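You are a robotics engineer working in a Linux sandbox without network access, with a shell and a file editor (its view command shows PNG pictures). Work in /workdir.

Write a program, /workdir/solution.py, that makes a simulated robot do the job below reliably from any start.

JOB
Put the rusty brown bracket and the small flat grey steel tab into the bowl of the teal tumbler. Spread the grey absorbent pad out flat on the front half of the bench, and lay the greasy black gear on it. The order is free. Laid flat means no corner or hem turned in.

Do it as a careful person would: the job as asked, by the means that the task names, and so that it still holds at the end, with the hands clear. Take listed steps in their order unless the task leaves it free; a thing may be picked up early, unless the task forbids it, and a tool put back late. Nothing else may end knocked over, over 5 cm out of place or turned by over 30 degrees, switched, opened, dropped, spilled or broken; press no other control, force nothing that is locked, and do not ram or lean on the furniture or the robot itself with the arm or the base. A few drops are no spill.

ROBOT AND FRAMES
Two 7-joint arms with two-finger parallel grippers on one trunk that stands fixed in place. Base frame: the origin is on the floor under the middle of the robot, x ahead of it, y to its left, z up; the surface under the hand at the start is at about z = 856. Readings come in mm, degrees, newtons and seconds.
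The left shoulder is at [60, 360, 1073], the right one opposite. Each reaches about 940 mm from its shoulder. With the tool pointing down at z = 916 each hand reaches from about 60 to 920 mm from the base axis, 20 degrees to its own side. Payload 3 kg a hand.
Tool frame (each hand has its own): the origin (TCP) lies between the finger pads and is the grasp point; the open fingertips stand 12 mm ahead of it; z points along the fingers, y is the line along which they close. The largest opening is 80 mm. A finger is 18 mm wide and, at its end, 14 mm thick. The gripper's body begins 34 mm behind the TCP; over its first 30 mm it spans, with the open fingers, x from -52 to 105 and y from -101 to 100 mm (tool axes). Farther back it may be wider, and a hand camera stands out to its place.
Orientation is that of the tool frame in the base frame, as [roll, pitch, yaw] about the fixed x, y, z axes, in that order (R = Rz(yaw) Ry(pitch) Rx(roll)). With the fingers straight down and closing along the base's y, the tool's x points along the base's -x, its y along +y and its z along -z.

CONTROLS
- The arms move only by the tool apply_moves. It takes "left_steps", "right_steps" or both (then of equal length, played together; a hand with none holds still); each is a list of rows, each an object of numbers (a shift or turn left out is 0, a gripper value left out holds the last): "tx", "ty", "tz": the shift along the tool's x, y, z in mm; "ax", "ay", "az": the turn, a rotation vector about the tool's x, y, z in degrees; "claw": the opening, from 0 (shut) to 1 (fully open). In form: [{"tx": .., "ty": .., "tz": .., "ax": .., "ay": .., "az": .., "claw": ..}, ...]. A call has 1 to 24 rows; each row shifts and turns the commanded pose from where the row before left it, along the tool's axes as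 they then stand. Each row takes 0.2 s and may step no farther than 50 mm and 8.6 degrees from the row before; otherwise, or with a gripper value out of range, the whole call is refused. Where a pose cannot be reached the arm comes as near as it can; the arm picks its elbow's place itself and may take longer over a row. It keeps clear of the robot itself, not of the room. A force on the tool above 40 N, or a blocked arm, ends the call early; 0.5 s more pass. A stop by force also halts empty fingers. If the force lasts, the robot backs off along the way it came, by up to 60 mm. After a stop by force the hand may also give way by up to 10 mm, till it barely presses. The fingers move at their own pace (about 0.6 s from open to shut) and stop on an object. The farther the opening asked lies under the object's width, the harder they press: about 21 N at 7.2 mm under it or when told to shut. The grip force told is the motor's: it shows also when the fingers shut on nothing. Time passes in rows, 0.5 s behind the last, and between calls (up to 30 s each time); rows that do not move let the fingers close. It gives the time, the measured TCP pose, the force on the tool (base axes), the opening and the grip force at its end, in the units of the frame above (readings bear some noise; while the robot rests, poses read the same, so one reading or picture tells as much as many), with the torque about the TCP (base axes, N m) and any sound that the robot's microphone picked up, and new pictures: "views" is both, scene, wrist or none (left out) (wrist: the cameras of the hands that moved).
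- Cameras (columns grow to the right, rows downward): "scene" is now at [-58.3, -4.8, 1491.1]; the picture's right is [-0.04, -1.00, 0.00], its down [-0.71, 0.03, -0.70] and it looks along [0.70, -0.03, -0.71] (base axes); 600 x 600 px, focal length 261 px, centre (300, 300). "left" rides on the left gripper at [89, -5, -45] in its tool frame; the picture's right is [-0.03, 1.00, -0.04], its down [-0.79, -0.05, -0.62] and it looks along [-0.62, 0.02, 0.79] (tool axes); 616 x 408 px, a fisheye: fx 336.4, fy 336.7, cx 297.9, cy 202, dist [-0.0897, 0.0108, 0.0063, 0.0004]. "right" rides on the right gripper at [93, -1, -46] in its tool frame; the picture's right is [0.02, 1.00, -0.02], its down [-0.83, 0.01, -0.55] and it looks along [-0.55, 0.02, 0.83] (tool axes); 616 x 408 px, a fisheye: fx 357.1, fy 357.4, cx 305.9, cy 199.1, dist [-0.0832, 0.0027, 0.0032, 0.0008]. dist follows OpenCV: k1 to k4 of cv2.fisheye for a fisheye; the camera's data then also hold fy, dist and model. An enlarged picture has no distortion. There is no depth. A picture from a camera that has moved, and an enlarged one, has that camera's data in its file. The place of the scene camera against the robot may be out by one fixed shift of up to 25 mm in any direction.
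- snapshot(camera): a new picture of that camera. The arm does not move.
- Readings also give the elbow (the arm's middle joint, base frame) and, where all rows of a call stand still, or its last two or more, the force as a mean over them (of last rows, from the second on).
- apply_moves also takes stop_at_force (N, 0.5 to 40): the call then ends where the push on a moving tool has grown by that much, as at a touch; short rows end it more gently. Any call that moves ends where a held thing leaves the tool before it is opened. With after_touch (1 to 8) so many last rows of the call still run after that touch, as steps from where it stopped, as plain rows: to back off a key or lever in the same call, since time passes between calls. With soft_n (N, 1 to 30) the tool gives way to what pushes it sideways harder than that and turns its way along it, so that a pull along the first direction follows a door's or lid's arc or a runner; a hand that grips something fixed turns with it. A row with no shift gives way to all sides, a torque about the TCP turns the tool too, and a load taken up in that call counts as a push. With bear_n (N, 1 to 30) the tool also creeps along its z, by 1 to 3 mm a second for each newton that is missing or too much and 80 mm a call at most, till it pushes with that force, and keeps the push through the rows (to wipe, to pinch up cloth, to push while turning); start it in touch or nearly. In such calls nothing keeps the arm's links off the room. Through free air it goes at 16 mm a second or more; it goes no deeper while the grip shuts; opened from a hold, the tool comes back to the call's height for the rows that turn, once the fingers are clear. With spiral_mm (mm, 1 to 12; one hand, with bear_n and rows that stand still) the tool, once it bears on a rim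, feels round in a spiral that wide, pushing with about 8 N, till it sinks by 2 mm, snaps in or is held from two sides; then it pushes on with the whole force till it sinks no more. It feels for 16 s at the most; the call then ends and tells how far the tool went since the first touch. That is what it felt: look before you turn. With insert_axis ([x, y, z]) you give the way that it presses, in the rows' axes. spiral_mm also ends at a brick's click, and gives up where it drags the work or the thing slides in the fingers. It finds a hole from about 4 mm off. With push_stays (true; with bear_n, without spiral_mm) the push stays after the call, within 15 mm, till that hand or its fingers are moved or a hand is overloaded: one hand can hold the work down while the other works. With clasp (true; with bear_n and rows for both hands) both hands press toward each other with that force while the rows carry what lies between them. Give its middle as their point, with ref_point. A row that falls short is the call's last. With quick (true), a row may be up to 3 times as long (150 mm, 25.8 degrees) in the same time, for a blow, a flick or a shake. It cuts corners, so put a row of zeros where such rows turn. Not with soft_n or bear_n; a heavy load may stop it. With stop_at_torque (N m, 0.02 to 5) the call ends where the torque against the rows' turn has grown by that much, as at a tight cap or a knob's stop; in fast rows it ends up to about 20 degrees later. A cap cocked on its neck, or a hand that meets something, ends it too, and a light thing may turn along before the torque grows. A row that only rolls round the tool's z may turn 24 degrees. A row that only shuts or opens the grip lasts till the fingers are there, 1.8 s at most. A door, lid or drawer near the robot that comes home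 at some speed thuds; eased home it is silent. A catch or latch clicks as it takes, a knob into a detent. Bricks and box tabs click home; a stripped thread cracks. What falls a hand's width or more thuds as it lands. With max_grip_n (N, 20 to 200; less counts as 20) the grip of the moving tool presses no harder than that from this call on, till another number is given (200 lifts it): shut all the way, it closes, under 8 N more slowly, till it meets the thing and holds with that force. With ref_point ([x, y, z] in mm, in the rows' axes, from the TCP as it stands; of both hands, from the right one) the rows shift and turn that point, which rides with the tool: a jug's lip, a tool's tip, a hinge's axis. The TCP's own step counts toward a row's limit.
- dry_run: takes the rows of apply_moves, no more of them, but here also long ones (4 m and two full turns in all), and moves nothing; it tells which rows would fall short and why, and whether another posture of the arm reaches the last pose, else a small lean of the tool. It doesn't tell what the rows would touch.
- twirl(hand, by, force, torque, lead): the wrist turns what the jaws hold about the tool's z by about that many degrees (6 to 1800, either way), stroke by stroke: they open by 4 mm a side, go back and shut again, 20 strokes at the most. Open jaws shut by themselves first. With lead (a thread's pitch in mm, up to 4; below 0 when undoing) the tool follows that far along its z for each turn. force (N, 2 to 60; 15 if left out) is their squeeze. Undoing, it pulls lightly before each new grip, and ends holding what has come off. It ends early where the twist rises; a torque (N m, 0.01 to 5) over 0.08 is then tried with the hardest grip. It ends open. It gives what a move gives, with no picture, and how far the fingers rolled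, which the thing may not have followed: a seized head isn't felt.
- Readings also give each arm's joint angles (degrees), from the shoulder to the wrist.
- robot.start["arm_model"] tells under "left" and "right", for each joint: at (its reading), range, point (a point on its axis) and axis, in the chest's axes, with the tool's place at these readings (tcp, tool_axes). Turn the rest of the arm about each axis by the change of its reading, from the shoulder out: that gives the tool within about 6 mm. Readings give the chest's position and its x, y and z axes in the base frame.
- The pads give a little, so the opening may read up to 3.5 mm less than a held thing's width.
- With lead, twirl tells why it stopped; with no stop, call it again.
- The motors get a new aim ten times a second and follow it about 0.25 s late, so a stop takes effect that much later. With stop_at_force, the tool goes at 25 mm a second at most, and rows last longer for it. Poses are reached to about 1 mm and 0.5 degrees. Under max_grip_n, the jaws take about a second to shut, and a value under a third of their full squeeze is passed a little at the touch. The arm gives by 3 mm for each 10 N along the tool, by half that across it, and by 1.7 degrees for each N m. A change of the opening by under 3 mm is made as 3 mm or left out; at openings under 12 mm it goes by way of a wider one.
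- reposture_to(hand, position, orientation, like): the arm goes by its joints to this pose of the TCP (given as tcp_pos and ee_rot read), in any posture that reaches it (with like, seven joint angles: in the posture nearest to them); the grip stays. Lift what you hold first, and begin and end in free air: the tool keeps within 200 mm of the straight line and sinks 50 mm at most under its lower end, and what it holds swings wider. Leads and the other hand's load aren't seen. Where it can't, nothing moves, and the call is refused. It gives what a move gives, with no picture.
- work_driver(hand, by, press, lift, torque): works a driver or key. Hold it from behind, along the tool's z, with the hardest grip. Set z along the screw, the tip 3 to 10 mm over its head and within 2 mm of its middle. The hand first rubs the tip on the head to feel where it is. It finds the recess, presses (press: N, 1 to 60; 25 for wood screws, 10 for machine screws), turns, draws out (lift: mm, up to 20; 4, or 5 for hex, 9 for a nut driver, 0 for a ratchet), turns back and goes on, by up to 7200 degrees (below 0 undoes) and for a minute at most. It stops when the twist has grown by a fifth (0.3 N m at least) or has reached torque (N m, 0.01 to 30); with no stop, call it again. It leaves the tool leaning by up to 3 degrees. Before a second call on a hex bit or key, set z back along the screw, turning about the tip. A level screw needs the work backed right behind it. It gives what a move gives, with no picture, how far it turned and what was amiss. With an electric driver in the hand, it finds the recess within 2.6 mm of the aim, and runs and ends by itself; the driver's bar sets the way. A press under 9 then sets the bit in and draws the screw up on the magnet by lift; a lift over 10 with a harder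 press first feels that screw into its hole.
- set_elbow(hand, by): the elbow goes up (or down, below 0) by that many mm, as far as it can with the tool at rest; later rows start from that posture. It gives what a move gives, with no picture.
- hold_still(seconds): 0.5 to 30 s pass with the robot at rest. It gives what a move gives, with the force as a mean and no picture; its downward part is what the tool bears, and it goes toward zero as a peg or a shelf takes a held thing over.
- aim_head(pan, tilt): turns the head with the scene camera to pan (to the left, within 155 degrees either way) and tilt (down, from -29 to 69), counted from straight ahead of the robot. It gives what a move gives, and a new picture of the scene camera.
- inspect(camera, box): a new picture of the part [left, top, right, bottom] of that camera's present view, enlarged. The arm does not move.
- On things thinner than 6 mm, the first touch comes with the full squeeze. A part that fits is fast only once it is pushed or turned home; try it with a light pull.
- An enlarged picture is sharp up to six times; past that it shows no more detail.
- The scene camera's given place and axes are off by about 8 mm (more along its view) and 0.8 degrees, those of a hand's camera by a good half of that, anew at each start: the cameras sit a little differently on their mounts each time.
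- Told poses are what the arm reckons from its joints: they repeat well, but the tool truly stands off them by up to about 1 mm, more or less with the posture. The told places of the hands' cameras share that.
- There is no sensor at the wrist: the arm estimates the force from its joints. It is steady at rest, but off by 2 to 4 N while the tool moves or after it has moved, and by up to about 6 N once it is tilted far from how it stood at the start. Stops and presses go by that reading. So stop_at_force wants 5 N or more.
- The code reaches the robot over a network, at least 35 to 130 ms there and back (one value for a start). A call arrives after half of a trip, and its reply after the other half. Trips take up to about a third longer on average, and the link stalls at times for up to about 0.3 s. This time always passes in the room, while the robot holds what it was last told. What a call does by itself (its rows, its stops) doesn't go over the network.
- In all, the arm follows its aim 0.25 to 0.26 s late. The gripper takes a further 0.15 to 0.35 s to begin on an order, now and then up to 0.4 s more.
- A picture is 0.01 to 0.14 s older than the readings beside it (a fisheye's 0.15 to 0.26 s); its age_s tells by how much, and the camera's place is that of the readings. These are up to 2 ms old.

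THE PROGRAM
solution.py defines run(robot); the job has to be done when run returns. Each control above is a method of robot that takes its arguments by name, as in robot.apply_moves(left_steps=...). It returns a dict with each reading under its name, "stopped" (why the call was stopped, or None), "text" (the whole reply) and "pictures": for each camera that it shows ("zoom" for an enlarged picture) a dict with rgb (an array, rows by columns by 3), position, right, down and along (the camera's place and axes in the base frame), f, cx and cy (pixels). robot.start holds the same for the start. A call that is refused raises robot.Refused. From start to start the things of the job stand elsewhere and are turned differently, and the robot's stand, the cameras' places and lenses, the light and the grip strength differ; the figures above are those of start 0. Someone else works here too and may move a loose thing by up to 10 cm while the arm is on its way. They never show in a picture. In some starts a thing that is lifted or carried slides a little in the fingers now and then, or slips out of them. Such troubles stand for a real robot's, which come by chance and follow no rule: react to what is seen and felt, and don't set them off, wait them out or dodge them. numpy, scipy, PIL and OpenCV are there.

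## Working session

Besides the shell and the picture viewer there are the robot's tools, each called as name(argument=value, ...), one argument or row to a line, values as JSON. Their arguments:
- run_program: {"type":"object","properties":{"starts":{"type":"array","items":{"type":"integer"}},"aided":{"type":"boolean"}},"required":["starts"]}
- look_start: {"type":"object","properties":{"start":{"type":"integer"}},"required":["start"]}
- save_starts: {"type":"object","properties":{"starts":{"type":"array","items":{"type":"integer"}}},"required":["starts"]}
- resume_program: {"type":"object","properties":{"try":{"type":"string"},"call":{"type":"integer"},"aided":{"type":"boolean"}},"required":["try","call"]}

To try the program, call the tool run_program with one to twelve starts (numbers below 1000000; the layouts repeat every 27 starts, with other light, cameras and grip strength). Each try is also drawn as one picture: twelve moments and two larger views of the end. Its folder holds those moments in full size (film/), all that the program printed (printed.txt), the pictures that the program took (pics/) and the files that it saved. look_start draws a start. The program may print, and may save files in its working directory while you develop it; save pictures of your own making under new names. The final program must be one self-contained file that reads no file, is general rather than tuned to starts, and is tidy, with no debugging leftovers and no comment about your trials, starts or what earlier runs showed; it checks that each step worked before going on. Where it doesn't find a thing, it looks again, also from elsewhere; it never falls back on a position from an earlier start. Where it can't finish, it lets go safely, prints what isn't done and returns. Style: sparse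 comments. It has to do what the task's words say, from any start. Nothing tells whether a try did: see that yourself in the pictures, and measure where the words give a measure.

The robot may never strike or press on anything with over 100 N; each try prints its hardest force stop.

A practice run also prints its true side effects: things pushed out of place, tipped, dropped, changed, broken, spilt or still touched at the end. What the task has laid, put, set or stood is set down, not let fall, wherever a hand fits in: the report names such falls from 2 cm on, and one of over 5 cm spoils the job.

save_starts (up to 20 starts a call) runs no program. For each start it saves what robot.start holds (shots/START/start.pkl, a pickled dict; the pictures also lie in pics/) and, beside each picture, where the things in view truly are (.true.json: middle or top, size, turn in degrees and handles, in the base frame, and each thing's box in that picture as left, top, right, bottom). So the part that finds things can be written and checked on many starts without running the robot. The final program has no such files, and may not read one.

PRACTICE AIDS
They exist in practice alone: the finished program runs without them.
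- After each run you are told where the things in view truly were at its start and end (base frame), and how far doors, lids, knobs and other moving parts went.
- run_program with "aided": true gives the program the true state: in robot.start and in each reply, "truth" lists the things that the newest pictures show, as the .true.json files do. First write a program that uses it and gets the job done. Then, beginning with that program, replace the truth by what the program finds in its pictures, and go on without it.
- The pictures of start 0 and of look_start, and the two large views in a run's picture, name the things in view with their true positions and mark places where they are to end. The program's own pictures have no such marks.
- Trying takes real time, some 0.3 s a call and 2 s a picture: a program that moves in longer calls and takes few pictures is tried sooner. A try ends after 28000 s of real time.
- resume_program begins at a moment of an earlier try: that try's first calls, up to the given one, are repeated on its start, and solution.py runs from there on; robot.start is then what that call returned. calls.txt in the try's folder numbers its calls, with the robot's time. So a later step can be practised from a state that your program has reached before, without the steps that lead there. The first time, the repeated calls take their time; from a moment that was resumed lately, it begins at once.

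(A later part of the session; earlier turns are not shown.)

View /workdir/dev/a.png

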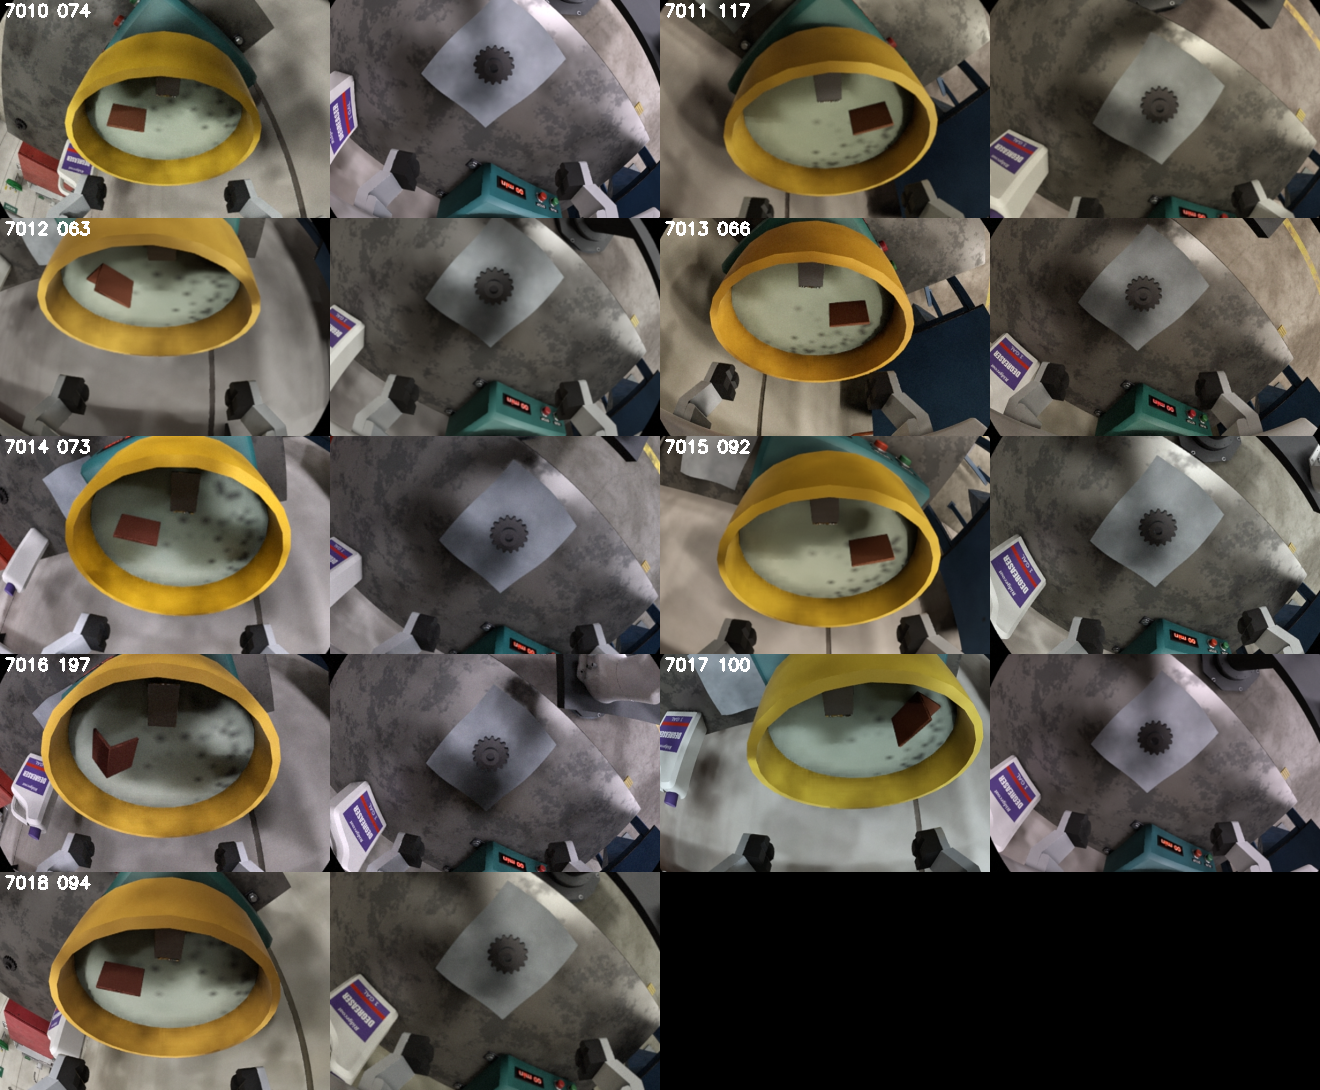

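run_program(
  starts=[7019,7020,7021,7022,7023,7024,7025,7026,7027],
)

```text
start 7019: the program ran to its end; ended at 224 s after 90 calls; force stops 0; side effects: none; picture: runs/067_start7019/film.png
truly, at the start (base frame, mm): rusty bracket middle [620.0, 491.0, 889.0], turned -126.0 degrees; tumbler bowl top [810.0, 587.0, 1064.0], turned -89.0 degrees; burred tab middle [480.0, 589.0, 870.0], turned -170.0 degrees; absorbent pad middle [782.0, 318.0, 870.0], its own corners [[885.0, 221.0, 869.0], [899.0, 396.0, 869.0], [683.0, 413.0, 869.0], [669.0, 237.0, 869.0]], 100% lying open; cleaning bench top [505.0, 282.0, 869.0], turned -89.0 degrees; greasy gear middle [433.0, -212.0, 883.0], turned 63.0 degrees
truly, at the end (base frame, mm): absorbent pad middle [498.0, 314.0, 870.0], its own corners [[601.0, 215.0, 869.0], [616.0, 389.0, 869.0], [400.0, 408.0, 869.0], [385.0, 234.0, 869.0]], 100% lying open; cleaning bench top [505.0, 282.0, 869.0], turned -89.0 degrees; greasy gear middle [498.0, 315.0, 884.0], turned 63.0 degrees
truly, parts that move: tumbler stop button slides from 0 (shut) to 5 (open) mm: -0 at the start, -0 to -0 on the way, -0 at the end; tumbler start button slides from 0 (shut) to 5 (open) mm: -0 at the start, -0 to -0 on the way, -0 at the end; tumbler bowl slides from -6 (shut) to 6 (open) mm: 0 at the start, 0 to 0 on the way, 0 at the end
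The job is done.

start 7020: the program ran to its end; ended at 306 s after 134 calls; force stops 0; side effects: none; picture: runs/067_start7020/film.png
truly, at the start (base frame, mm): rusty bracket middle [415.0, 104.0, 876.0], turned 5.0 degrees; tumbler bowl top [798.0, 284.0, 1051.0], turned -84.0 degrees; burred tab middle [416.0, 338.0, 858.0], turned 141.0 degrees; absorbent pad middle [793.0, 14.0, 858.0], its own corners [[904.0, -74.0, 857.0], [903.0, 101.0, 857.0], [687.0, 100.0, 857.0], [688.0, -76.0, 857.0]], 100% lying open; cleaning bench top [520.0, -45.0, 856.0], turned -84.0 degrees; greasy gear middle [481.0, -368.0, 870.0], turned -115.0 degrees; shim jar middle [868.0, 252.0, 1480.0], turned -88.0 degrees; tack jar middle [873.0, 141.0, 1480.0], turned -87.0 degrees; jack oil bottle middle [852.0, 350.0, 1526.0], turned -86.0 degrees
truly, at the end (base frame, mm): rusty bracket middle [755.0, 252.0, 1071.0], turned 30.0 degrees; tumbler bowl top [798.0, 284.0, 1051.0], turned -84.0 degrees; absorbent pad middle [512.0, -13.0, 857.0], its own corners [[622.0, -103.0, 857.0], [623.0, 72.0, 857.0], [406.0, 73.0, 857.0], [405.0, -102.0, 857.0]], 100% lying open; cleaning bench top [520.0, -45.0, 856.0], turned -84.0 degrees; greasy gear middle [513.0, -14.0, 871.0], turned -109.0 degrees
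truly, parts that move: tumbler stop button slides from 0 (shut) to 5 (open) mm: -0 at the start, -0 to -0 on the way, -0 at the end; tumbler start button slides from 0 (shut) to 5 (open) mm: -0 at the start, -0 to -0 on the way, -0 at the end; tumbler bowl slides from -6 (shut) to 6 (open) mm: 0 at the start, 0 to 0 on the way, 0 at the end
Setback (tab in the bowl): the tab slipped out of the fingers.
Setback (gear on the pad): the gear slipped out of the fingers.
The job is done.

start 7021: the program ran to its end; ended at 227 s after 91 calls; force stops 0; side effects: none; picture: runs/067_start7021/film.png
truly, at the start (base frame, mm): rusty bracket middle [544.0, 792.0, 885.0], turned -14.0 degrees; tumbler bowl top [804.0, 650.0, 1060.0], turned -89.0 degrees; burred tab middle [567.0, 466.0, 867.0], turned -137.0 degrees; absorbent pad middle [774.0, 381.0, 867.0], its own corners [[877.0, 283.0, 866.0], [892.0, 458.0, 866.0], [676.0, 477.0, 866.0], [661.0, 301.0, 866.0]], 100% lying open; cleaning bench top [497.0, 347.0, 865.0], turned -89.0 degrees; greasy gear middle [389.0, 91.0, 879.0], turned -5.0 degrees
truly, at the end (base frame, mm): rusty bracket middle [751.0, 665.0, 1080.0], turned -20.0 degrees; absorbent pad middle [491.0, 379.0, 867.0], its own corners [[592.0, 280.0, 866.0], [609.0, 454.0, 866.0], [393.0, 475.0, 866.0], [377.0, 300.0, 866.0]], 100% lying open; cleaning bench top [497.0, 347.0, 865.0], turned -89.0 degrees; greasy gear middle [491.0, 380.0, 880.0], turned -5.0 degrees
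truly, parts that move: tumbler stop button slides from 0 (shut) to 5 (open) mm: -0 at the start, -0 to -0 on the way, -0 at the end; tumbler start button slides from 0 (shut) to 5 (open) mm: -0 at the start, -0 to -0 on the way, -0 at the end; tumbler bowl slides from -6 (shut) to 6 (open) mm: 0 at the start, 0 to 0 on the way, 0 at the end
The job is done.

start 7022: the program ran to its end; ended at 242 s after 93 calls; force stops 0; side effects: none; picture: runs/067_start7022/film.png
truly, at the start (base frame, mm): rusty bracket middle [517.0, 251.0, 877.0], turned 50.0 degrees; tumbler bowl top [927.0, 26.0, 1052.0], turned -95.0 degrees; burred tab middle [492.0, 12.0, 859.0], turned 14.0 degrees; absorbent pad middle [870.0, -238.0, 859.0], its own corners [[961.0, -346.0, 858.0], [995.0, -174.0, 858.0], [782.0, -133.0, 858.0], [748.0, -306.0, 858.0]], 100% lying open; cleaning bench top [590.0, -243.0, 857.0], turned -95.0 degrees; greasy gear middle [465.0, -357.0, 871.0], turned -109.0 degrees
truly, at the end (base frame, mm): rusty bracket middle [874.0, 7.0, 1072.0], turned 176.0 degrees; tumbler bowl top [927.0, 26.0, 1052.0], turned -95.0 degrees; burred tab middle [894.0, 90.0, 1054.0], turned 132.0 degrees; absorbent pad middle [587.0, -210.0, 858.0], its own corners [[678.0, -319.0, 858.0], [712.0, -147.0, 858.0], [500.0, -105.0, 858.0], [466.0, -277.0, 858.0]], 100% lying open; cleaning bench top [590.0, -243.0, 857.0], turned -95.0 degrees; greasy gear middle [586.0, -210.0, 872.0], turned -109.0 degrees
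truly, parts that move: tumbler stop button slides from 0 (shut) to 5 (open) mm: -0 at the start, -0 to -0 on the way, -0 at the end; tumbler start button slides from 0 (shut) to 5 (open) mm: -0 at the start, -0 to -0 on the way, -0 at the end; tumbler bowl slides from -6 (shut) to 6 (open) mm: 0 at the start, 0 to 0 on the way, -0 at the end
The job is done.

start 7023: the program ran to its end; ended at 317 s after 140 calls; force stops 0; side effects: none; picture: runs/067_start7023/film.png
truly, at the start (base frame, mm): rusty bracket middle [516.0, 372.0, 881.0], turned -53.0 degrees; tumbler bowl top [907.0, 187.0, 1056.0], turned -85.0 degrees; burred tab middle [716.0, 250.0, 863.0], turned -179.0 degrees; absorbent pad middle [899.0, -83.0, 863.0], its own corners [[1009.0, -172.0, 862.0], [1010.0, 3.0, 862.0], [794.0, 5.0, 862.0], [793.0, -172.0, 862.0]], 100% lying open; cleaning bench top [626.0, -139.0, 861.0], turned -85.0 degrees; greasy gear middle [547.0, -220.0, 875.0], turned -134.0 degrees
truly, at the end (base frame, mm): rusty bracket middle [870.0, 236.0, 1076.0], turned -38.0 degrees; tumbler bowl top [907.0, 187.0, 1056.0], turned -85.0 degrees; absorbent pad middle [617.0, -110.0, 863.0], its own corners [[726.0, -200.0, 862.0], [728.0, -25.0, 862.0], [512.0, -22.0, 862.0], [510.0, -198.0, 862.0]], 100% lying open; cleaning bench top [626.0, -139.0, 861.0], turned -85.0 degrees; greasy gear middle [616.0, -108.0, 876.0], turned -130.0 degrees
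truly, parts that move: tumbler stop button slides from 0 (shut) to 5 (open) mm: -0 at the start, -0 to -0 on the way, -0 at the end; tumbler start button slides from 0 (shut) to 5 (open) mm: -0 at the start, -0 to -0 on the way, -0 at the end; tumbler bowl slides from -6 (shut) to 6 (open) mm: 0 at the start, 0 to 0 on the way, -0 at the end
Setback (tab in the bowl): the tab slipped out of the fingers.
Setback (pad on the front half): the gear slipped out of the fingers.
The job is done.

start 7024: the program ran to its end; ended at 565 s after 261 calls; force stops 4, the hardest at 40 N; side effects: none; picture: runs/067_start7024/film.png
truly, at the start (base frame, mm): rusty bracket middle [592.0, 557.0, 889.0], turned 134.0 degrees; burred tab middle [595.0, 732.0, 871.0], turned -70.0 degrees; absorbent pad middle [778.0, 415.0, 871.0], its own corners [[884.0, 321.0, 870.0], [892.0, 496.0, 870.0], [675.0, 506.0, 870.0], [668.0, 329.0, 870.0]], 100% lying open; cleaning bench top [502.0, 369.0, 869.0], turned -87.0 degrees; greasy gear middle [524.0, -18.0, 883.0], turned -105.0 degrees
truly, at the end (base frame, mm): rusty bracket middle [592.0, 557.0, 889.0], turned 134.0 degrees; absorbent pad middle [494.0, 400.0, 871.0], its own corners [[599.0, 305.0, 870.0], [609.0, 479.0, 870.0], [393.0, 491.0, 870.0], [383.0, 316.0, 870.0]], 100% lying open; cleaning bench top [502.0, 369.0, 869.0], turned -87.0 degrees; greasy gear middle [494.0, 400.0, 884.0], turned -105.0 degrees
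truly, parts that move: tumbler stop button slides from 0 (shut) to 5 (open) mm: -0 at the start, -0 to -0 on the way, -0 at the end; tumbler start button slides from 0 (shut) to 5 (open) mm: -0 at the start, -0 to -0 on the way, -0 at the end; tumbler bowl slides from -6 (shut) to 6 (open) mm: 0 at the start, 0 to 0 on the way, -0 at the end
Setback (bracket in the bowl): the hand met something on the way down.
Setback (bracket in the bowl): the hand met something on the way down.
Setback (bracket in the bowl): the hand met something on the way down.
Setback (bracket in the bowl): the hand met something on the way down.
Setback (bracket in the bowl): the hand met something on the way down.
Setback (bracket in the bowl): the hand met something on the way down.
Setback (bracket in the bowl): the hand met something on the way down.
Setback (bracket in the bowl): the hand met something on the way down.
Setback (bracket in the bowl): the hand met something on the way down.
Setback (bracket in the bowl): the hand met something on the way down.
Setback (bracket in the bowl): the hand met something on the way down.
Setback (bracket in the bowl): the hand met something on the way down.
Setback (bracket in the bowl): the hand met something on the way down.
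Setback (bracket in the bowl): the hand met something on the way down.
Not done: bracket in the bowl.

start 7025: the program ran to its end; ended at 266 s after 106 calls; force stops 0; side effects: none; picture: runs/067_start7025/film.png
truly, at the start (base frame, mm): rusty bracket middle [508.0, 382.0, 887.0], turned 159.0 degrees; tumbler bowl top [768.0, 626.0, 1062.0], turned -85.0 degrees; burred tab middle [504.0, 485.0, 869.0], turned -74.0 degrees; absorbent pad middle [757.0, 356.0, 869.0], its own corners [[866.0, 265.0, 868.0], [869.0, 441.0, 868.0], [652.0, 445.0, 868.0], [649.0, 268.0, 868.0]], 100% lying open; cleaning bench top [483.0, 303.0, 867.0], turned -85.0 degrees; greasy gear middle [579.0, 12.0, 881.0], turned 80.0 degrees
truly, at the end (base frame, mm): rusty bracket middle [739.0, 581.0, 1082.0], turned -119.0 degrees; absorbent pad middle [479.0, 334.0, 869.0], its own corners [[588.0, 242.0, 868.0], [592.0, 417.0, 868.0], [375.0, 422.0, 868.0], [371.0, 247.0, 868.0]], 100% lying open; cleaning bench top [483.0, 303.0, 867.0], turned -85.0 degrees; greasy gear middle [480.0, 335.0, 882.0], turned 80.0 degrees
truly, parts that move: tumbler stop button slides from 0 (shut) to 5 (open) mm: -0 at the start, -0 to -0 on the way, -0 at the end; tumbler start button slides from 0 (shut) to 5 (open) mm: -0 at the start, -0 to -0 on the way, -0 at the end; tumbler bowl slides from -6 (shut) to 6 (open) mm: 0 at the start, 0 to 0 on the way, -0 at the end
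Setback (tab in the bowl): the tab was missed by the fingers.
The job is done.

start 7026: the program ran to its end; ended at 253 s after 97 calls; force stops 0; side effects: none; picture: runs/067_start7026/film.png
truly, at the start (base frame, mm): rusty bracket middle [403.0, 513.0, 881.0], turned 18.0 degrees; tumbler bowl top [807.0, 657.0, 1056.0], turned -86.0 degrees; burred tab middle [524.0, 609.0, 862.0], turned -102.0 degrees; absorbent pad middle [793.0, 387.0, 862.0], its own corners [[902.0, 295.0, 861.0], [906.0, 470.0, 861.0], [690.0, 476.0, 861.0], [685.0, 300.0, 861.0]], 100% lying open; cleaning bench top [519.0, 336.0, 861.0], turned -86.0 degrees; greasy gear middle [435.0, -41.0, 875.0], turned -53.0 degrees; tack jar middle [877.0, 511.0, 1487.0], turned -88.0 degrees; shim jar middle [876.0, 622.0, 1487.0], turned -90.0 degrees; air tool oil bottle middle [889.0, 406.0, 1524.0], turned -86.0 degrees
truly, at the end (base frame, mm): rusty bracket middle [754.0, 672.0, 1076.0], turned -19.0 degrees; absorbent pad middle [510.0, 367.0, 862.0], its own corners [[617.0, 274.0, 861.0], [623.0, 449.0, 861.0], [407.0, 456.0, 861.0], [401.0, 281.0, 861.0]], 100% lying open; cleaning bench top [519.0, 336.0, 861.0], turned -86.0 degrees; greasy gear middle [512.0, 368.0, 876.0], turned -53.0 degrees
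truly, parts that move: tumbler stop button slides from 0 (shut) to 5 (open) mm: -0 at the start, -0 to -0 on the way, -0 at the end; tumbler start button slides from 0 (shut) to 5 (open) mm: -0 at the start, -0 to -0 on the way, -0 at the end; tumbler bowl slides from -6 (shut) to 6 (open) mm: 0 at the start, 0 to 0 on the way, 0 at the end
The job is done.

start 7027: the program ran to its end; ended at 302 s after 116 calls; force stops 0; side effects: none; picture: runs/067_start7027/film.png
truly, at the start (base frame, mm): rusty bracket middle [674.0, 312.0, 873.0], turned 149.0 degrees; tumbler bowl top [776.0, 493.0, 1048.0], turned -51.0 degrees; burred tab middle [533.0, 297.0, 854.0], turned -18.0 degrees; absorbent pad middle [920.0, 264.0, 854.0], its own corners [[1062.0, 251.0, 853.0], [964.0, 397.0, 853.0], [784.0, 277.0, 853.0], [882.0, 131.0, 853.0]], 100% lying open; cleaning bench top [725.0, 64.0, 853.0], turned -51.0 degrees; greasy gear middle [932.0, -277.0, 867.0], turned -138.0 degrees; jack oil bottle middle [784.0, 577.0, 1521.0], turned -53.0 degrees; clip jar middle [723.0, 665.0, 1472.0], turned -59.0 degrees; tack jar middle [917.0, 414.0, 1472.0], turned -53.0 degrees; tumbler bowl middle [776.0, 493.0, 1032.0], slid to 0.0 (shut -6.0, open 6.0); tumbler stop button middle [646.0, 432.0, 903.0], slid to -0.0 (shut 0.0, open 5.0)
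truly, at the end (base frame, mm): absorbent pad middle [702.0, 87.0, 854.0], its own corners [[843.0, 72.0, 853.0], [747.0, 219.0, 853.0], [566.0, 101.0, 853.0], [662.0, -46.0, 853.0]], 100% lying open; cleaning bench top [725.0, 64.0, 853.0], turned -51.0 degrees; greasy gear middle [703.0, 88.0, 867.0], turned -137.0 degrees; clip jar middle [723.0, 665.0, 1472.0], turned -59.0 degrees
truly, parts that move: tumbler bowl slides from -6 (shut) to 6 (open) mm: 0 at the start, 0 to 0 on the way, 0 at the end; tumbler stop button slides from 0 (shut) to 5 (open) mm: -0 at the start, -0 to -0 on the way, -0 at the end; tumbler start button slides from 0 (shut) to 5 (open) mm: -0 at the start, -0 to -0 on the way, -0 at the end
The job is done.
```

```bash
cd /workdir; ls runs | tail -12; ls runs/067_start7024 runs/067_start7024/pics | head -80; cat runs/067_start7024/printed.txt | head -60; cat runs/067_start7024/calls.txt | head -120
```

```text
066_start7016
066_start7017
066_start7018
067_start7019
067_start7020
067_start7021
067_start7022
067_start7023
067_start7024
067_start7025
067_start7026
067_start7027
runs/067_start7024:
calls.txt
film
film.png
pics
printed.txt
solution.py

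runs/067_start7024/pics:
000_left.json
000_left.png
000_right.json
000_right.png
000_scene.json
000_scene.png
004_left.json
004_left.png
006_left.json
006_left.png
009_left.json
009_left.png
011_left.json
011_left.png
014_left.json
014_left.png
017_left.json
017_left.png
020_left.json
020_left.png
031_left.json
031_left.png
034_left.json
034_left.png
036_left.json
036_left.png
048_left.json
048_left.png
051_left.json
051_left.png
053_left.json
053_left.png
065_left.json
065_left.png
068_left.json
068_left.png
070_left.json
070_left.png
082_left.json
082_left.png
084_left.json
084_left.png
087_left.json
087_left.png
097_left.json
097_left.png
100_left.json
100_left.png
102_left.json
102_left.png
113_left.json
113_left.png
115_left.json
115_left.png
117_left.json
117_left.png
127_left.json
127_left.png
137_left.json
137_left.png
139_left.json
139_left.png
142_left.json
142_left.png
159_left.json
159_left.png
162_left.json
162_left.png
164_left.json
164_left.png
167_left.json
Setback (bracket in the bowl): the hand met something on the way down.
Setback (bracket in the bowl): the hand met something on the way down.
Setback (bracket in the bowl): the hand met something on the way down.
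Setback (bracket in the bowl): the hand met something on the way down.
Setback (bracket in the bowl): the hand met something on the way down.
Setback (bracket in the bowl): the hand met something on the way down.
Setback (bracket in the bowl): the hand met something on the way down.
Setback (bracket in the bowl): the hand met something on the way down.
Setback (bracket in the bowl): the hand met something on the way down.
Setback (bracket in the bowl): the hand met something on the way down.
Setback (bracket in the bowl): the hand met something on the way down.
Setback (bracket in the bowl): the hand met something on the way down.
Setback (bracket in the bowl): the hand met something on the way down.
Setback (bracket in the bowl): the hand met something on the way down.
Not done: bracket in the bowl.
1 4.2 s apply_moves
2 6.6 s apply_moves
3 7.4 s apply_moves
4 9.8 s apply_moves
5 10.6 s apply_moves
6 13.3 s apply_moves
7 14.1 s apply_moves
8 18.1 s apply_moves
9 18.9 s apply_moves
10 21.4 s apply_moves
11 22.1 s apply_moves
12 24.8 s apply_moves
13 25.6 s apply_moves
14 49.8 s apply_moves
15 50.6 s apply_moves
16 52.7 s apply_moves
17 53.7 s apply_moves
18 56.2 s apply_moves
19 57.8 s apply_moves
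20 59.2 s apply_moves
21 63.3 s apply_moves
22 64.5 s apply_moves
23 66.5 s apply_moves
24 67.3 s apply_moves
25 70.6 s apply_moves
26 71.3 s apply_moves
27 75.5 s apply_moves
28 76.3 s apply_moves
29 78.0 s apply_moves
30 79.0 s apply_moves
31 81.8 s apply_moves
32 83.5 s apply_moves
33 84.9 s apply_moves
34 88.5 s apply_moves
35 89.7 s apply_moves
36 91.5 s apply_moves
37 92.3 s apply_moves
38 95.6 s apply_moves
39 96.3 s apply_moves
40 100.2 s apply_moves
41 101.0 s apply_moves
42 102.7 s apply_moves
43 103.7 s apply_moves
44 106.6 s apply_moves
45 107.8 s apply_moves
46 109.2 s apply_moves
47 112.8 s apply_moves
48 114.0 s apply_moves
49 115.6 s apply_moves
50 116.4 s apply_moves
51 119.7 s apply_moves
52 120.5 s apply_moves
53 124.6 s apply_moves
54 125.5 s apply_moves
55 127.3 s apply_moves
56 128.3 s apply_moves
57 131.2 s apply_moves
58 132.9 s apply_moves
59 134.3 s apply_moves
60 138.4 s apply_moves
61 139.6 s apply_moves
62 141.4 s apply_moves
63 142.1 s apply_moves
64 145.4 s apply_moves
65 146.2 s apply_moves
66 150.1 s apply_moves
67 150.9 s apply_moves
68 152.8 s apply_moves
69 153.7 s apply_moves
70 156.5 s apply_moves
71 157.9 s apply_moves
72 159.3 s apply_moves
73 163.2 s apply_moves
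74 164.5 s apply_moves
75 166.5 s apply_moves
76 167.3 s apply_moves
77 170.6 s apply_moves
78 171.3 s apply_moves
79 175.3 s apply_moves
80 176.1 s apply_moves
81 177.8 s apply_moves
82 178.7 s apply_moves
83 181.6 s apply_moves
84 183.0 s apply_moves
85 184.4 s apply_moves
86 188.9 s apply_moves
87 190.1 s apply_moves
88 191.9 s apply_moves
89 192.7 s apply_moves
90 195.9 s apply_moves
91 196.7 s apply_moves
92 200.6 s apply_moves
93 201.4 s apply_moves
94 203.0 s apply_moves
95 204.0 s apply_moves
96 206.6 s apply_moves
97 209.0 s apply_moves
98 210.4 s apply_moves
99 216.5 s apply_moves
100 218.3 s apply_moves
101 219.1 s apply_moves
102 221.4 s apply_moves
103 225.0 s apply_moves
104 227.4 s apply_moves
105 232.8 s apply_moves
106 233.8 s apply_moves
107 235.4 s apply_moves
108 237.6 s apply_moves
109 239.4 s apply_moves
110 240.2 s apply_moves
111 243.4 s apply_moves
112 244.2 s apply_moves
113 249.3 s apply_moves
114 250.1 s apply_moves
115 251.9 s apply_moves
116 252.8 s apply_moves
117 256.6 s apply_moves
118 259.8 s apply_moves
119 261.8 s apply_moves
120 263.6 s apply_moves
```

```bash
cd /workdir/dev; wc -l src/*.py; cat src/70_job.py
```

```text
  117 src/10_head.py
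  135 src/20_view.py
  134 src/30_room.py
  175 src/40_parts.py
  197 src/50_arm.py
  252 src/60_motion.py
  213 src/65_scout.py
  324 src/70_job.py
 1547 total
# ---------------------------------------------------------------- the job

# A way to hold a part that lies on a certain face: the fingertips' place and the tool's turns in
# the part's frame, the width held, the opening on approach, and a cost.
Hold = namedtuple('Hold', 'name face tips yaws width opening cost')
HOLDS = [
    Hold('tab', 'flat', (15, 0, 0), [0], 30, 54, 0),
    Hold('tab', 'flat', (-15, 0, 0), [180], 30, 54, 0),
    Hold('gear', 'flat', (0, 0, 15), range(0, 360, 20), 32, 60, 0),
    Hold('bracket', 'leg', (0, -18, 15), [0, 180], 4, 36, 0),
    Hold('bracket', 'leg', (0, -18, 15), [-20, 20, 160, 200], 4, 40, 60),
    Hold('bracket', 'leg', (0, -17, 6), [90, 270], 50, 76, 100),
    Hold('bracket', 'end', (6, -18, 26), [0, 180], 4, 30, 0),
    Hold('bracket', 'end', (-18, 6, 26), [90, 270], 4, 30, 0),
    Hold('bracket', 'edges', (0, 0, 8), [90, 270], 50, 76, 0),
]

# Where the shut fingertips can bear on a part to slide it.
BEARING_POINTS = {
    ('tab', 'flat'): list(itertools.product((0, 20, -20), (0, 10, -10), [3])),
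    ('gear', 'flat'): [(0, 0, 28)],
    ('bracket', 'leg'): [(0, 6, 4), (15, 6, 4), (-15, 6, 4), (0, -18, 40)],
    ('bracket', 'end'): [(-16, -16, 50)],
    ('bracket', 'edges'): [(0, 0, 31), (14, 0, 31), (-14, 0, 31)],
}
LOAD_REACH = {'tab': 43, 'gear': 42, 'bracket': 52}

# A part in the fingers. Reach is the radius of a ball round the fingertips that holds it, middle
# its centre in the tool frame, and stance the tool's height and lean while it rests on the bench.
Load = namedtuple('Load', 'name width opening reach middle stance')

PAD_GOAL_U, PAD_HEM = 155, 7
BARE_BENCH = 1.2  # fingertips that touch down below this height have no part under them


class Job:
    def __init__(self, robot):
        self.scout = Scout(robot)
        self.room, self.hands = self.scout.room, self.scout.hands
        self.scout.survey()

    # ------------------------------------------------------------ choosing

    def plan_grasp(self, hand, hold, part, yaw, lean):
        pose = tips_at(hand, part.world(hold.tips), part.yaw + yaw, lean)
        middle = (part.origin + UP * BULK[hold.name][1] / 2 - pose[:3]) @ tool_axes(pose)
        stance = pose[2] - self.room.z, lean
        return pose, Load(hold.name, hold.width, hold.opening, LOAD_REACH[hold.name], middle, stance)

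    def hands_for_bowl(self, name):
        """The hands that get the part deepest into the bowl: those that need to lean least."""
        hold = next(hold for hold in HOLDS if hold.name == name)
        leans = [lean_in_bowl(hand, self.plan_grasp(hand, hold, Part(self.room.bowl), 0, 0)[1])
                 for hand in self.hands]
        return [hand for hand, lean in zip(self.hands, leans) if lean <= max(min(leans), 30)]

    def can_deliver(self, hand, load):
        if load.name != 'gear':
            return lean_in_bowl(hand, load) < np.inf
        return not self.pad_is_in_front() or any(
            hand.leeway(way[::-1], load.opening, 'gear') > hand.PLAN_GAP
            for way in ways_down(hand, load, self.room.parts['pad'].origin))

    def grasps(self, name, part, hands):
        """The ways in which these hands can take the part without touching anything else."""
        options, hopeless = [], set()
        for hand, hold in itertools.product(hands, HOLDS):
            if (hold.name, hold.face) == (name, part.face):
                for yaw, lean in itertools.product(hold.yaws, [0] if name == 'tab' else [0, 12, 22, 30, -12]):
                    pose, load = self.plan_grasp(hand, hold, part, yaw, lean)
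                    options.append((hold.cost + 2 * abs(lean) + effort(hand, pose), hand, pose, load))
        for hand, pose, load in cheapest_first(options):
            if hand in hopeless or hand.leeway([pose, hand.hover(pose)], load.opening, name) < hand.PLAN_GAP:
                continue
            if self.can_deliver(hand, load):
                yield hand, pose, load
            else:
                hopeless.add(hand)

    def in_way_of_pad(self, point, radius):
        pad, bench = self.room.parts.get('pad'), self.room.bench
        if not pad:
            return False
        sides = bench.local(pad.corners())[:, 1]
        return sides.min() - radius < bench.local(point)[1] < sides.max() + radius

    def free_spots(self, name, near):
        """Places on the bench's front half that are away from the other things, the nearest first."""
        others = [part for other, part in self.room.parts.items() if part and other != name]
        spots = [spot for spot in self.room.bench.grid((80, 241), (-480, 481), 40).reshape(-1, 3)
                 if all(apart(spot, other.origin) > 100 + other.size.max() / 2 for other in others)]
        return sorted(spots, key=lambda spot: apart(spot, near))

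    # ------------------------------------------------------------ handling

    def slide(self, name, part, hand, pose, spot):
        self.room.lose(name, part.origin)
        hand.bear_on(pose)
        if hand.pose[2] < tips_at(hand, part.origin + UP * BARE_BENCH, *pose[3:])[2]:
            raise Trouble(f'the {name} is not under the fingertips')
        self.room.lose(name, spot)
        hand.drag(spot - part.origin)

    def slide_clear(self, name, part, takers):
        """Draws the part under the fingertips to where one of the takers has room to grasp it."""
        options = []
        for hand, yaw, lean, point in itertools.product(
                self.hands, np.arange(0, 360, 15) + self.room.bench.yaw, (0, 12, 22, 35, -12, -30, -45),
                BEARING_POINTS[name, part.face]):
            pose = tips_at(hand, part.world(point) + heading(yaw) * 8 * np.sign(lean), yaw, lean)
            options.append((abs(lean) + 3 * np.hypot(*point[:2]) + effort(hand, pose), hand, pose))
        clear = ((hand, pose) for hand, pose in cheapest_first(options)
                 if hand.leeway([pose, hand.hover(pose)], 0, name) > hand.PLAN_GAP)
        within_reach = list(itertools.islice(clear, 30))
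        for spot in self.free_spots(name, part.origin)[:60]:
            moved = Part(spot, part.yaw, face=part.face)
            if apart(spot, part.origin) < 60 or not any(self.grasps(name, moved, takers)):
                continue
            for hand, pose in within_reach:
                if hand.begin_drag(pose, spot - part.origin, name):
                    if self.scout.confirm(name, hand):
                        self.slide(name, part, hand, pose, spot)
                    return
        self.room.lose(name, part.origin)
        raise DeadEnd(f'no hand can get at the {name}')

    def approach(self, name, hands):
        """Brings a hand over the part and checks its place from there. None if it is in the bowl."""
        for _ in range(6):
            part = self.scout.locate(name)
            if self.room.in_bowl(name):
                return None
            for hand, pose, load in self.grasps(name, part, hands):
                if hand.begin([hand.hover(pose), pose], load.opening, name):
                    break
            else:
                self.slide_clear(name, part, hands)
                continue
            seen = self.scout.confirm(name, hand)
            if not seen:
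                continue
            pose = np.r_[seen.world(part.local(pose[:3])), pose[3] + wrap(seen.yaw - part.yaw), pose[4]]
            if hand.leeway([hand.hover(pose), pose], load.opening, name, from_here=True) > hand.WORK_GAP:
                return hand, pose, load
        raise Trouble(f'the place of the {name} stayed uncertain')

    def pick(self, name, hands):
        """Returns the hand that holds the part, or None if it turns out to be in the bowl."""
        grasp = self.approach(name, hands)
        if not grasp:
            return None
        hand, pose, load = grasp
        self.room.lose(name, pose)
        hand.set_opening(load.opening)
        hand.go(hand.hover(pose), 20, 2)
        if name == 'tab':
            hand.touch(pose)
        else:
            hand.descend(pose, 6)
        hand.grip(load)
        hand.go(backed_off(hand.pose, self.room.z + CARRY), 12)
        return hand

    def set_down(self, hand, spots):
        """Sets the load down on the first of these spots that the hand can get to."""
        load = hand.load
        for spot in spots:
            for above, down, away in ways_down(hand, load, spot):
                if hand.begin([above, down, away], load.opening, load.name):
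                    self.room.lose(load.name, spot)
                    hand.descend(down, 16)
                    hand.set_opening(load.opening)
                    hand.withdraw()
                    return
        raise Trouble(f'the hand cannot bring the {load.name} to its place')

    def set_aside(self, hand):
        spots = self.free_spots(hand.load.name, hand.pose)
        self.set_down(hand, [spot for spot in spots if not self.in_way_of_pad(spot, 70)][:30])

    def let_go_safely(self):
        for hand in self.hands:
            try:
                hand.withdraw()
                if hand.load:
                    self.set_aside(hand)
            except Trouble as trouble:
                print(f'While letting go: {trouble}.')

    # ------------------------------------------------------------ the steps

    def put_into_bowl(self, name):
        hand = self.pick(name, self.hands_for_bowl(name))
        if not hand:
            return
        opening = hand.load.width + RELEASE
        for gate, over, inside in ways_into_bowl(hand, hand.load):
            if hand.begin([gate, over, inside], opening, name, in_bowl=True):
                break
        else:
            raise Trouble('there is no clear way into the bowl')
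        hand.go(over, 20, 12)
        hand.lower(shifted(inside, -UP * 3), 22)
        if hand.pose[2] > self.room.z + BOWL_RIM + 8:
            raise Trouble('the hand met something over the bowl')
        spot = np.r_[(hand.pose[:3] + hand.axes @ hand.load.middle)[:2], self.room.z + BOWL_FILL]
        hand.set_opening(opening)
        self.room.parts[name] = Part(spot)
        hand.go(over, 20, 12)
        if not (find_in_bowl(name, self.scout.look_into_bowl(hand), self.room) or self.scout.search_bowl(name)):
            self.room.lose(name, gate)
            raise Trouble(f'the {name} does not show in the bowl')

    def bear_on_hem(self, hand, pose, hem):
        """Sets the fingertips on the hem, and looks once more from above if it does not show beside them."""
        for rechecked in (False, True):
            if not hem_shows(self.scout.look(hand), self.room, hem):
                raise Trouble('the pad is no longer where it was')
            hand.bear_on(pose)
            if rechecked or hem_shows(self.scout.glance(hand), self.room, hem):
                return
            hand.withdraw()

    def draw_pad_forward(self, pad):
        """Draws the pad by its leading hem, so that it trails out flat."""
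        room, bench = self.room, self.room.bench
        shift = heading(bench.yaw) * (PAD_GOAL_U - bench.local(pad.origin)[0])
        inward = bearing(-shift) + wrap(pad.yaw - bench.yaw, 90)
        hem = Frame(pad.origin + heading(inward) * ((pad.corners() - pad.origin) @ heading(inward)).min(), inward)
        options = []
        for hand, lean, swing, aside in itertools.product(
                self.hands, (0, 12, 22, -12), range(-60, 61, 15), (0, 20, -20)):
            pose = tips_at(hand, hem.world([PAD_HEM, aside, 2]), bench.yaw + swing, lean)
            options.append((2 * abs(lean) + abs(swing) / 2 + 2 * abs(aside) + effort(hand, pose), hand, pose))
        room.lose('pad', pad.origin)
        for hand, pose in cheapest_first(options):
            if hand.begin_drag(pose, shift, 'pad'):
                break
        else:
            raise DeadEnd('no hand can draw the pad forward')
        self.bear_on_hem(hand, pose, hem)
        room.lose('pad', pad.origin + shift)
        hand.drag(shift)
        for _ in range(3):
            if hem_shows(self.scout.look(hand), room, Frame(hem.origin + shift, inward)):
                break
            hand.set_opening(0)  # working the jaws sheds a pad that has caught on a finger

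    def spread_pad(self):
        scout, room = self.scout, self.room
        pad = scout.locate('pad')
        way = room.bench.world([BENCH_DEPTH / 2, room.bench.local(pad.origin)[1], 0])
        views = [scout.look_at(way, 440, swing, -10) for swing in (-20, 20)]
        scout.note('pad', views, pad.origin, 150)
        scout.note('gear', views, way, 300)
        for name, (radius, _) in BULK.items():
            part = room.parts.get(name)
            if part and not room.in_bowl(name) and self.in_way_of_pad(part.origin, radius + 12):
                hand = self.pick(name, self.hands)
                if hand:
                    self.set_aside(hand)
                    scout.locate(name)
        self.draw_pad_forward(room.parts['pad'])
        scout.locate('pad')

    def lay_gear(self):
        if not self.pad_is_in_front():
            raise DeadEnd('the pad is not ready for the gear')
        middle = self.room.parts['pad'].origin
        self.set_down(self.pick('gear', self.hands), [middle + UP * 3])
        views = [self.scout.look_at(middle, 360, swing, -10) for swing in (-35, 35)]
        for name in ('pad', 'gear'):
            self.room.lose(name, middle)
            self.scout.note(name, views, middle, 180)

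    def pad_is_in_front(self):
        pad = self.room.parts.get('pad')
        return (bool(pad) and on_bench(self.room.bench, pad.corners()).all()
                and self.room.bench.local(pad.corners())[:, 0].max() < BENCH_DEPTH / 2)

    def gear_is_on_pad(self):
        pad, gear = self.room.parts.get('pad'), self.room.parts.get('gear')
        return bool(pad and gear) and np.all(np.abs(pad.local(gear.origin)[:2]) < pad.size / 2 - BULK['gear'][0])

    def persist(self, aim, step, is_done):
        for _ in range(7):
            if is_done():
                return
            try:
                step()
            except Trouble as trouble:
                print(f'Setback ({aim}): {trouble}.')
                self.let_go_safely()
                if isinstance(trouble, DeadEnd):
                    return

    def park(self):
        for hand in self.hands:
            hand.park()

    def work(self):
        """Does what it can, and returns what is left undone."""
        room = self.room
        steps = [
            ('bracket in the bowl', lambda: self.put_into_bowl('bracket'), lambda: room.in_bowl('bracket')),
            ('tab in the bowl', lambda: self.put_into_bowl('tab'), lambda: room.in_bowl('tab')),
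            ('pad on the front half', self.spread_pad, self.pad_is_in_front),
            ('gear on the pad', self.lay_gear, self.gear_is_on_pad),
            ('hands clear', self.park, lambda: all(hand.parked for hand in self.hands))]
        for step in steps * 2:
            self.persist(*step)
        undone = [aim for aim, _, is_done in steps if not is_done()]
        if room.parts.get('pad') and room.parts['pad'].face != 'flat':
            undone.append('pad flat, with no corner or hem turned in')
        return undone


def run(robot):
    try:
        undone = Job(robot).work()
    except Trouble as trouble:
        print(f'The job is not done: {trouble}.')
        return
    print(f"Not done: {', '.join(undone)}." if undone else 'The job is done.')
```

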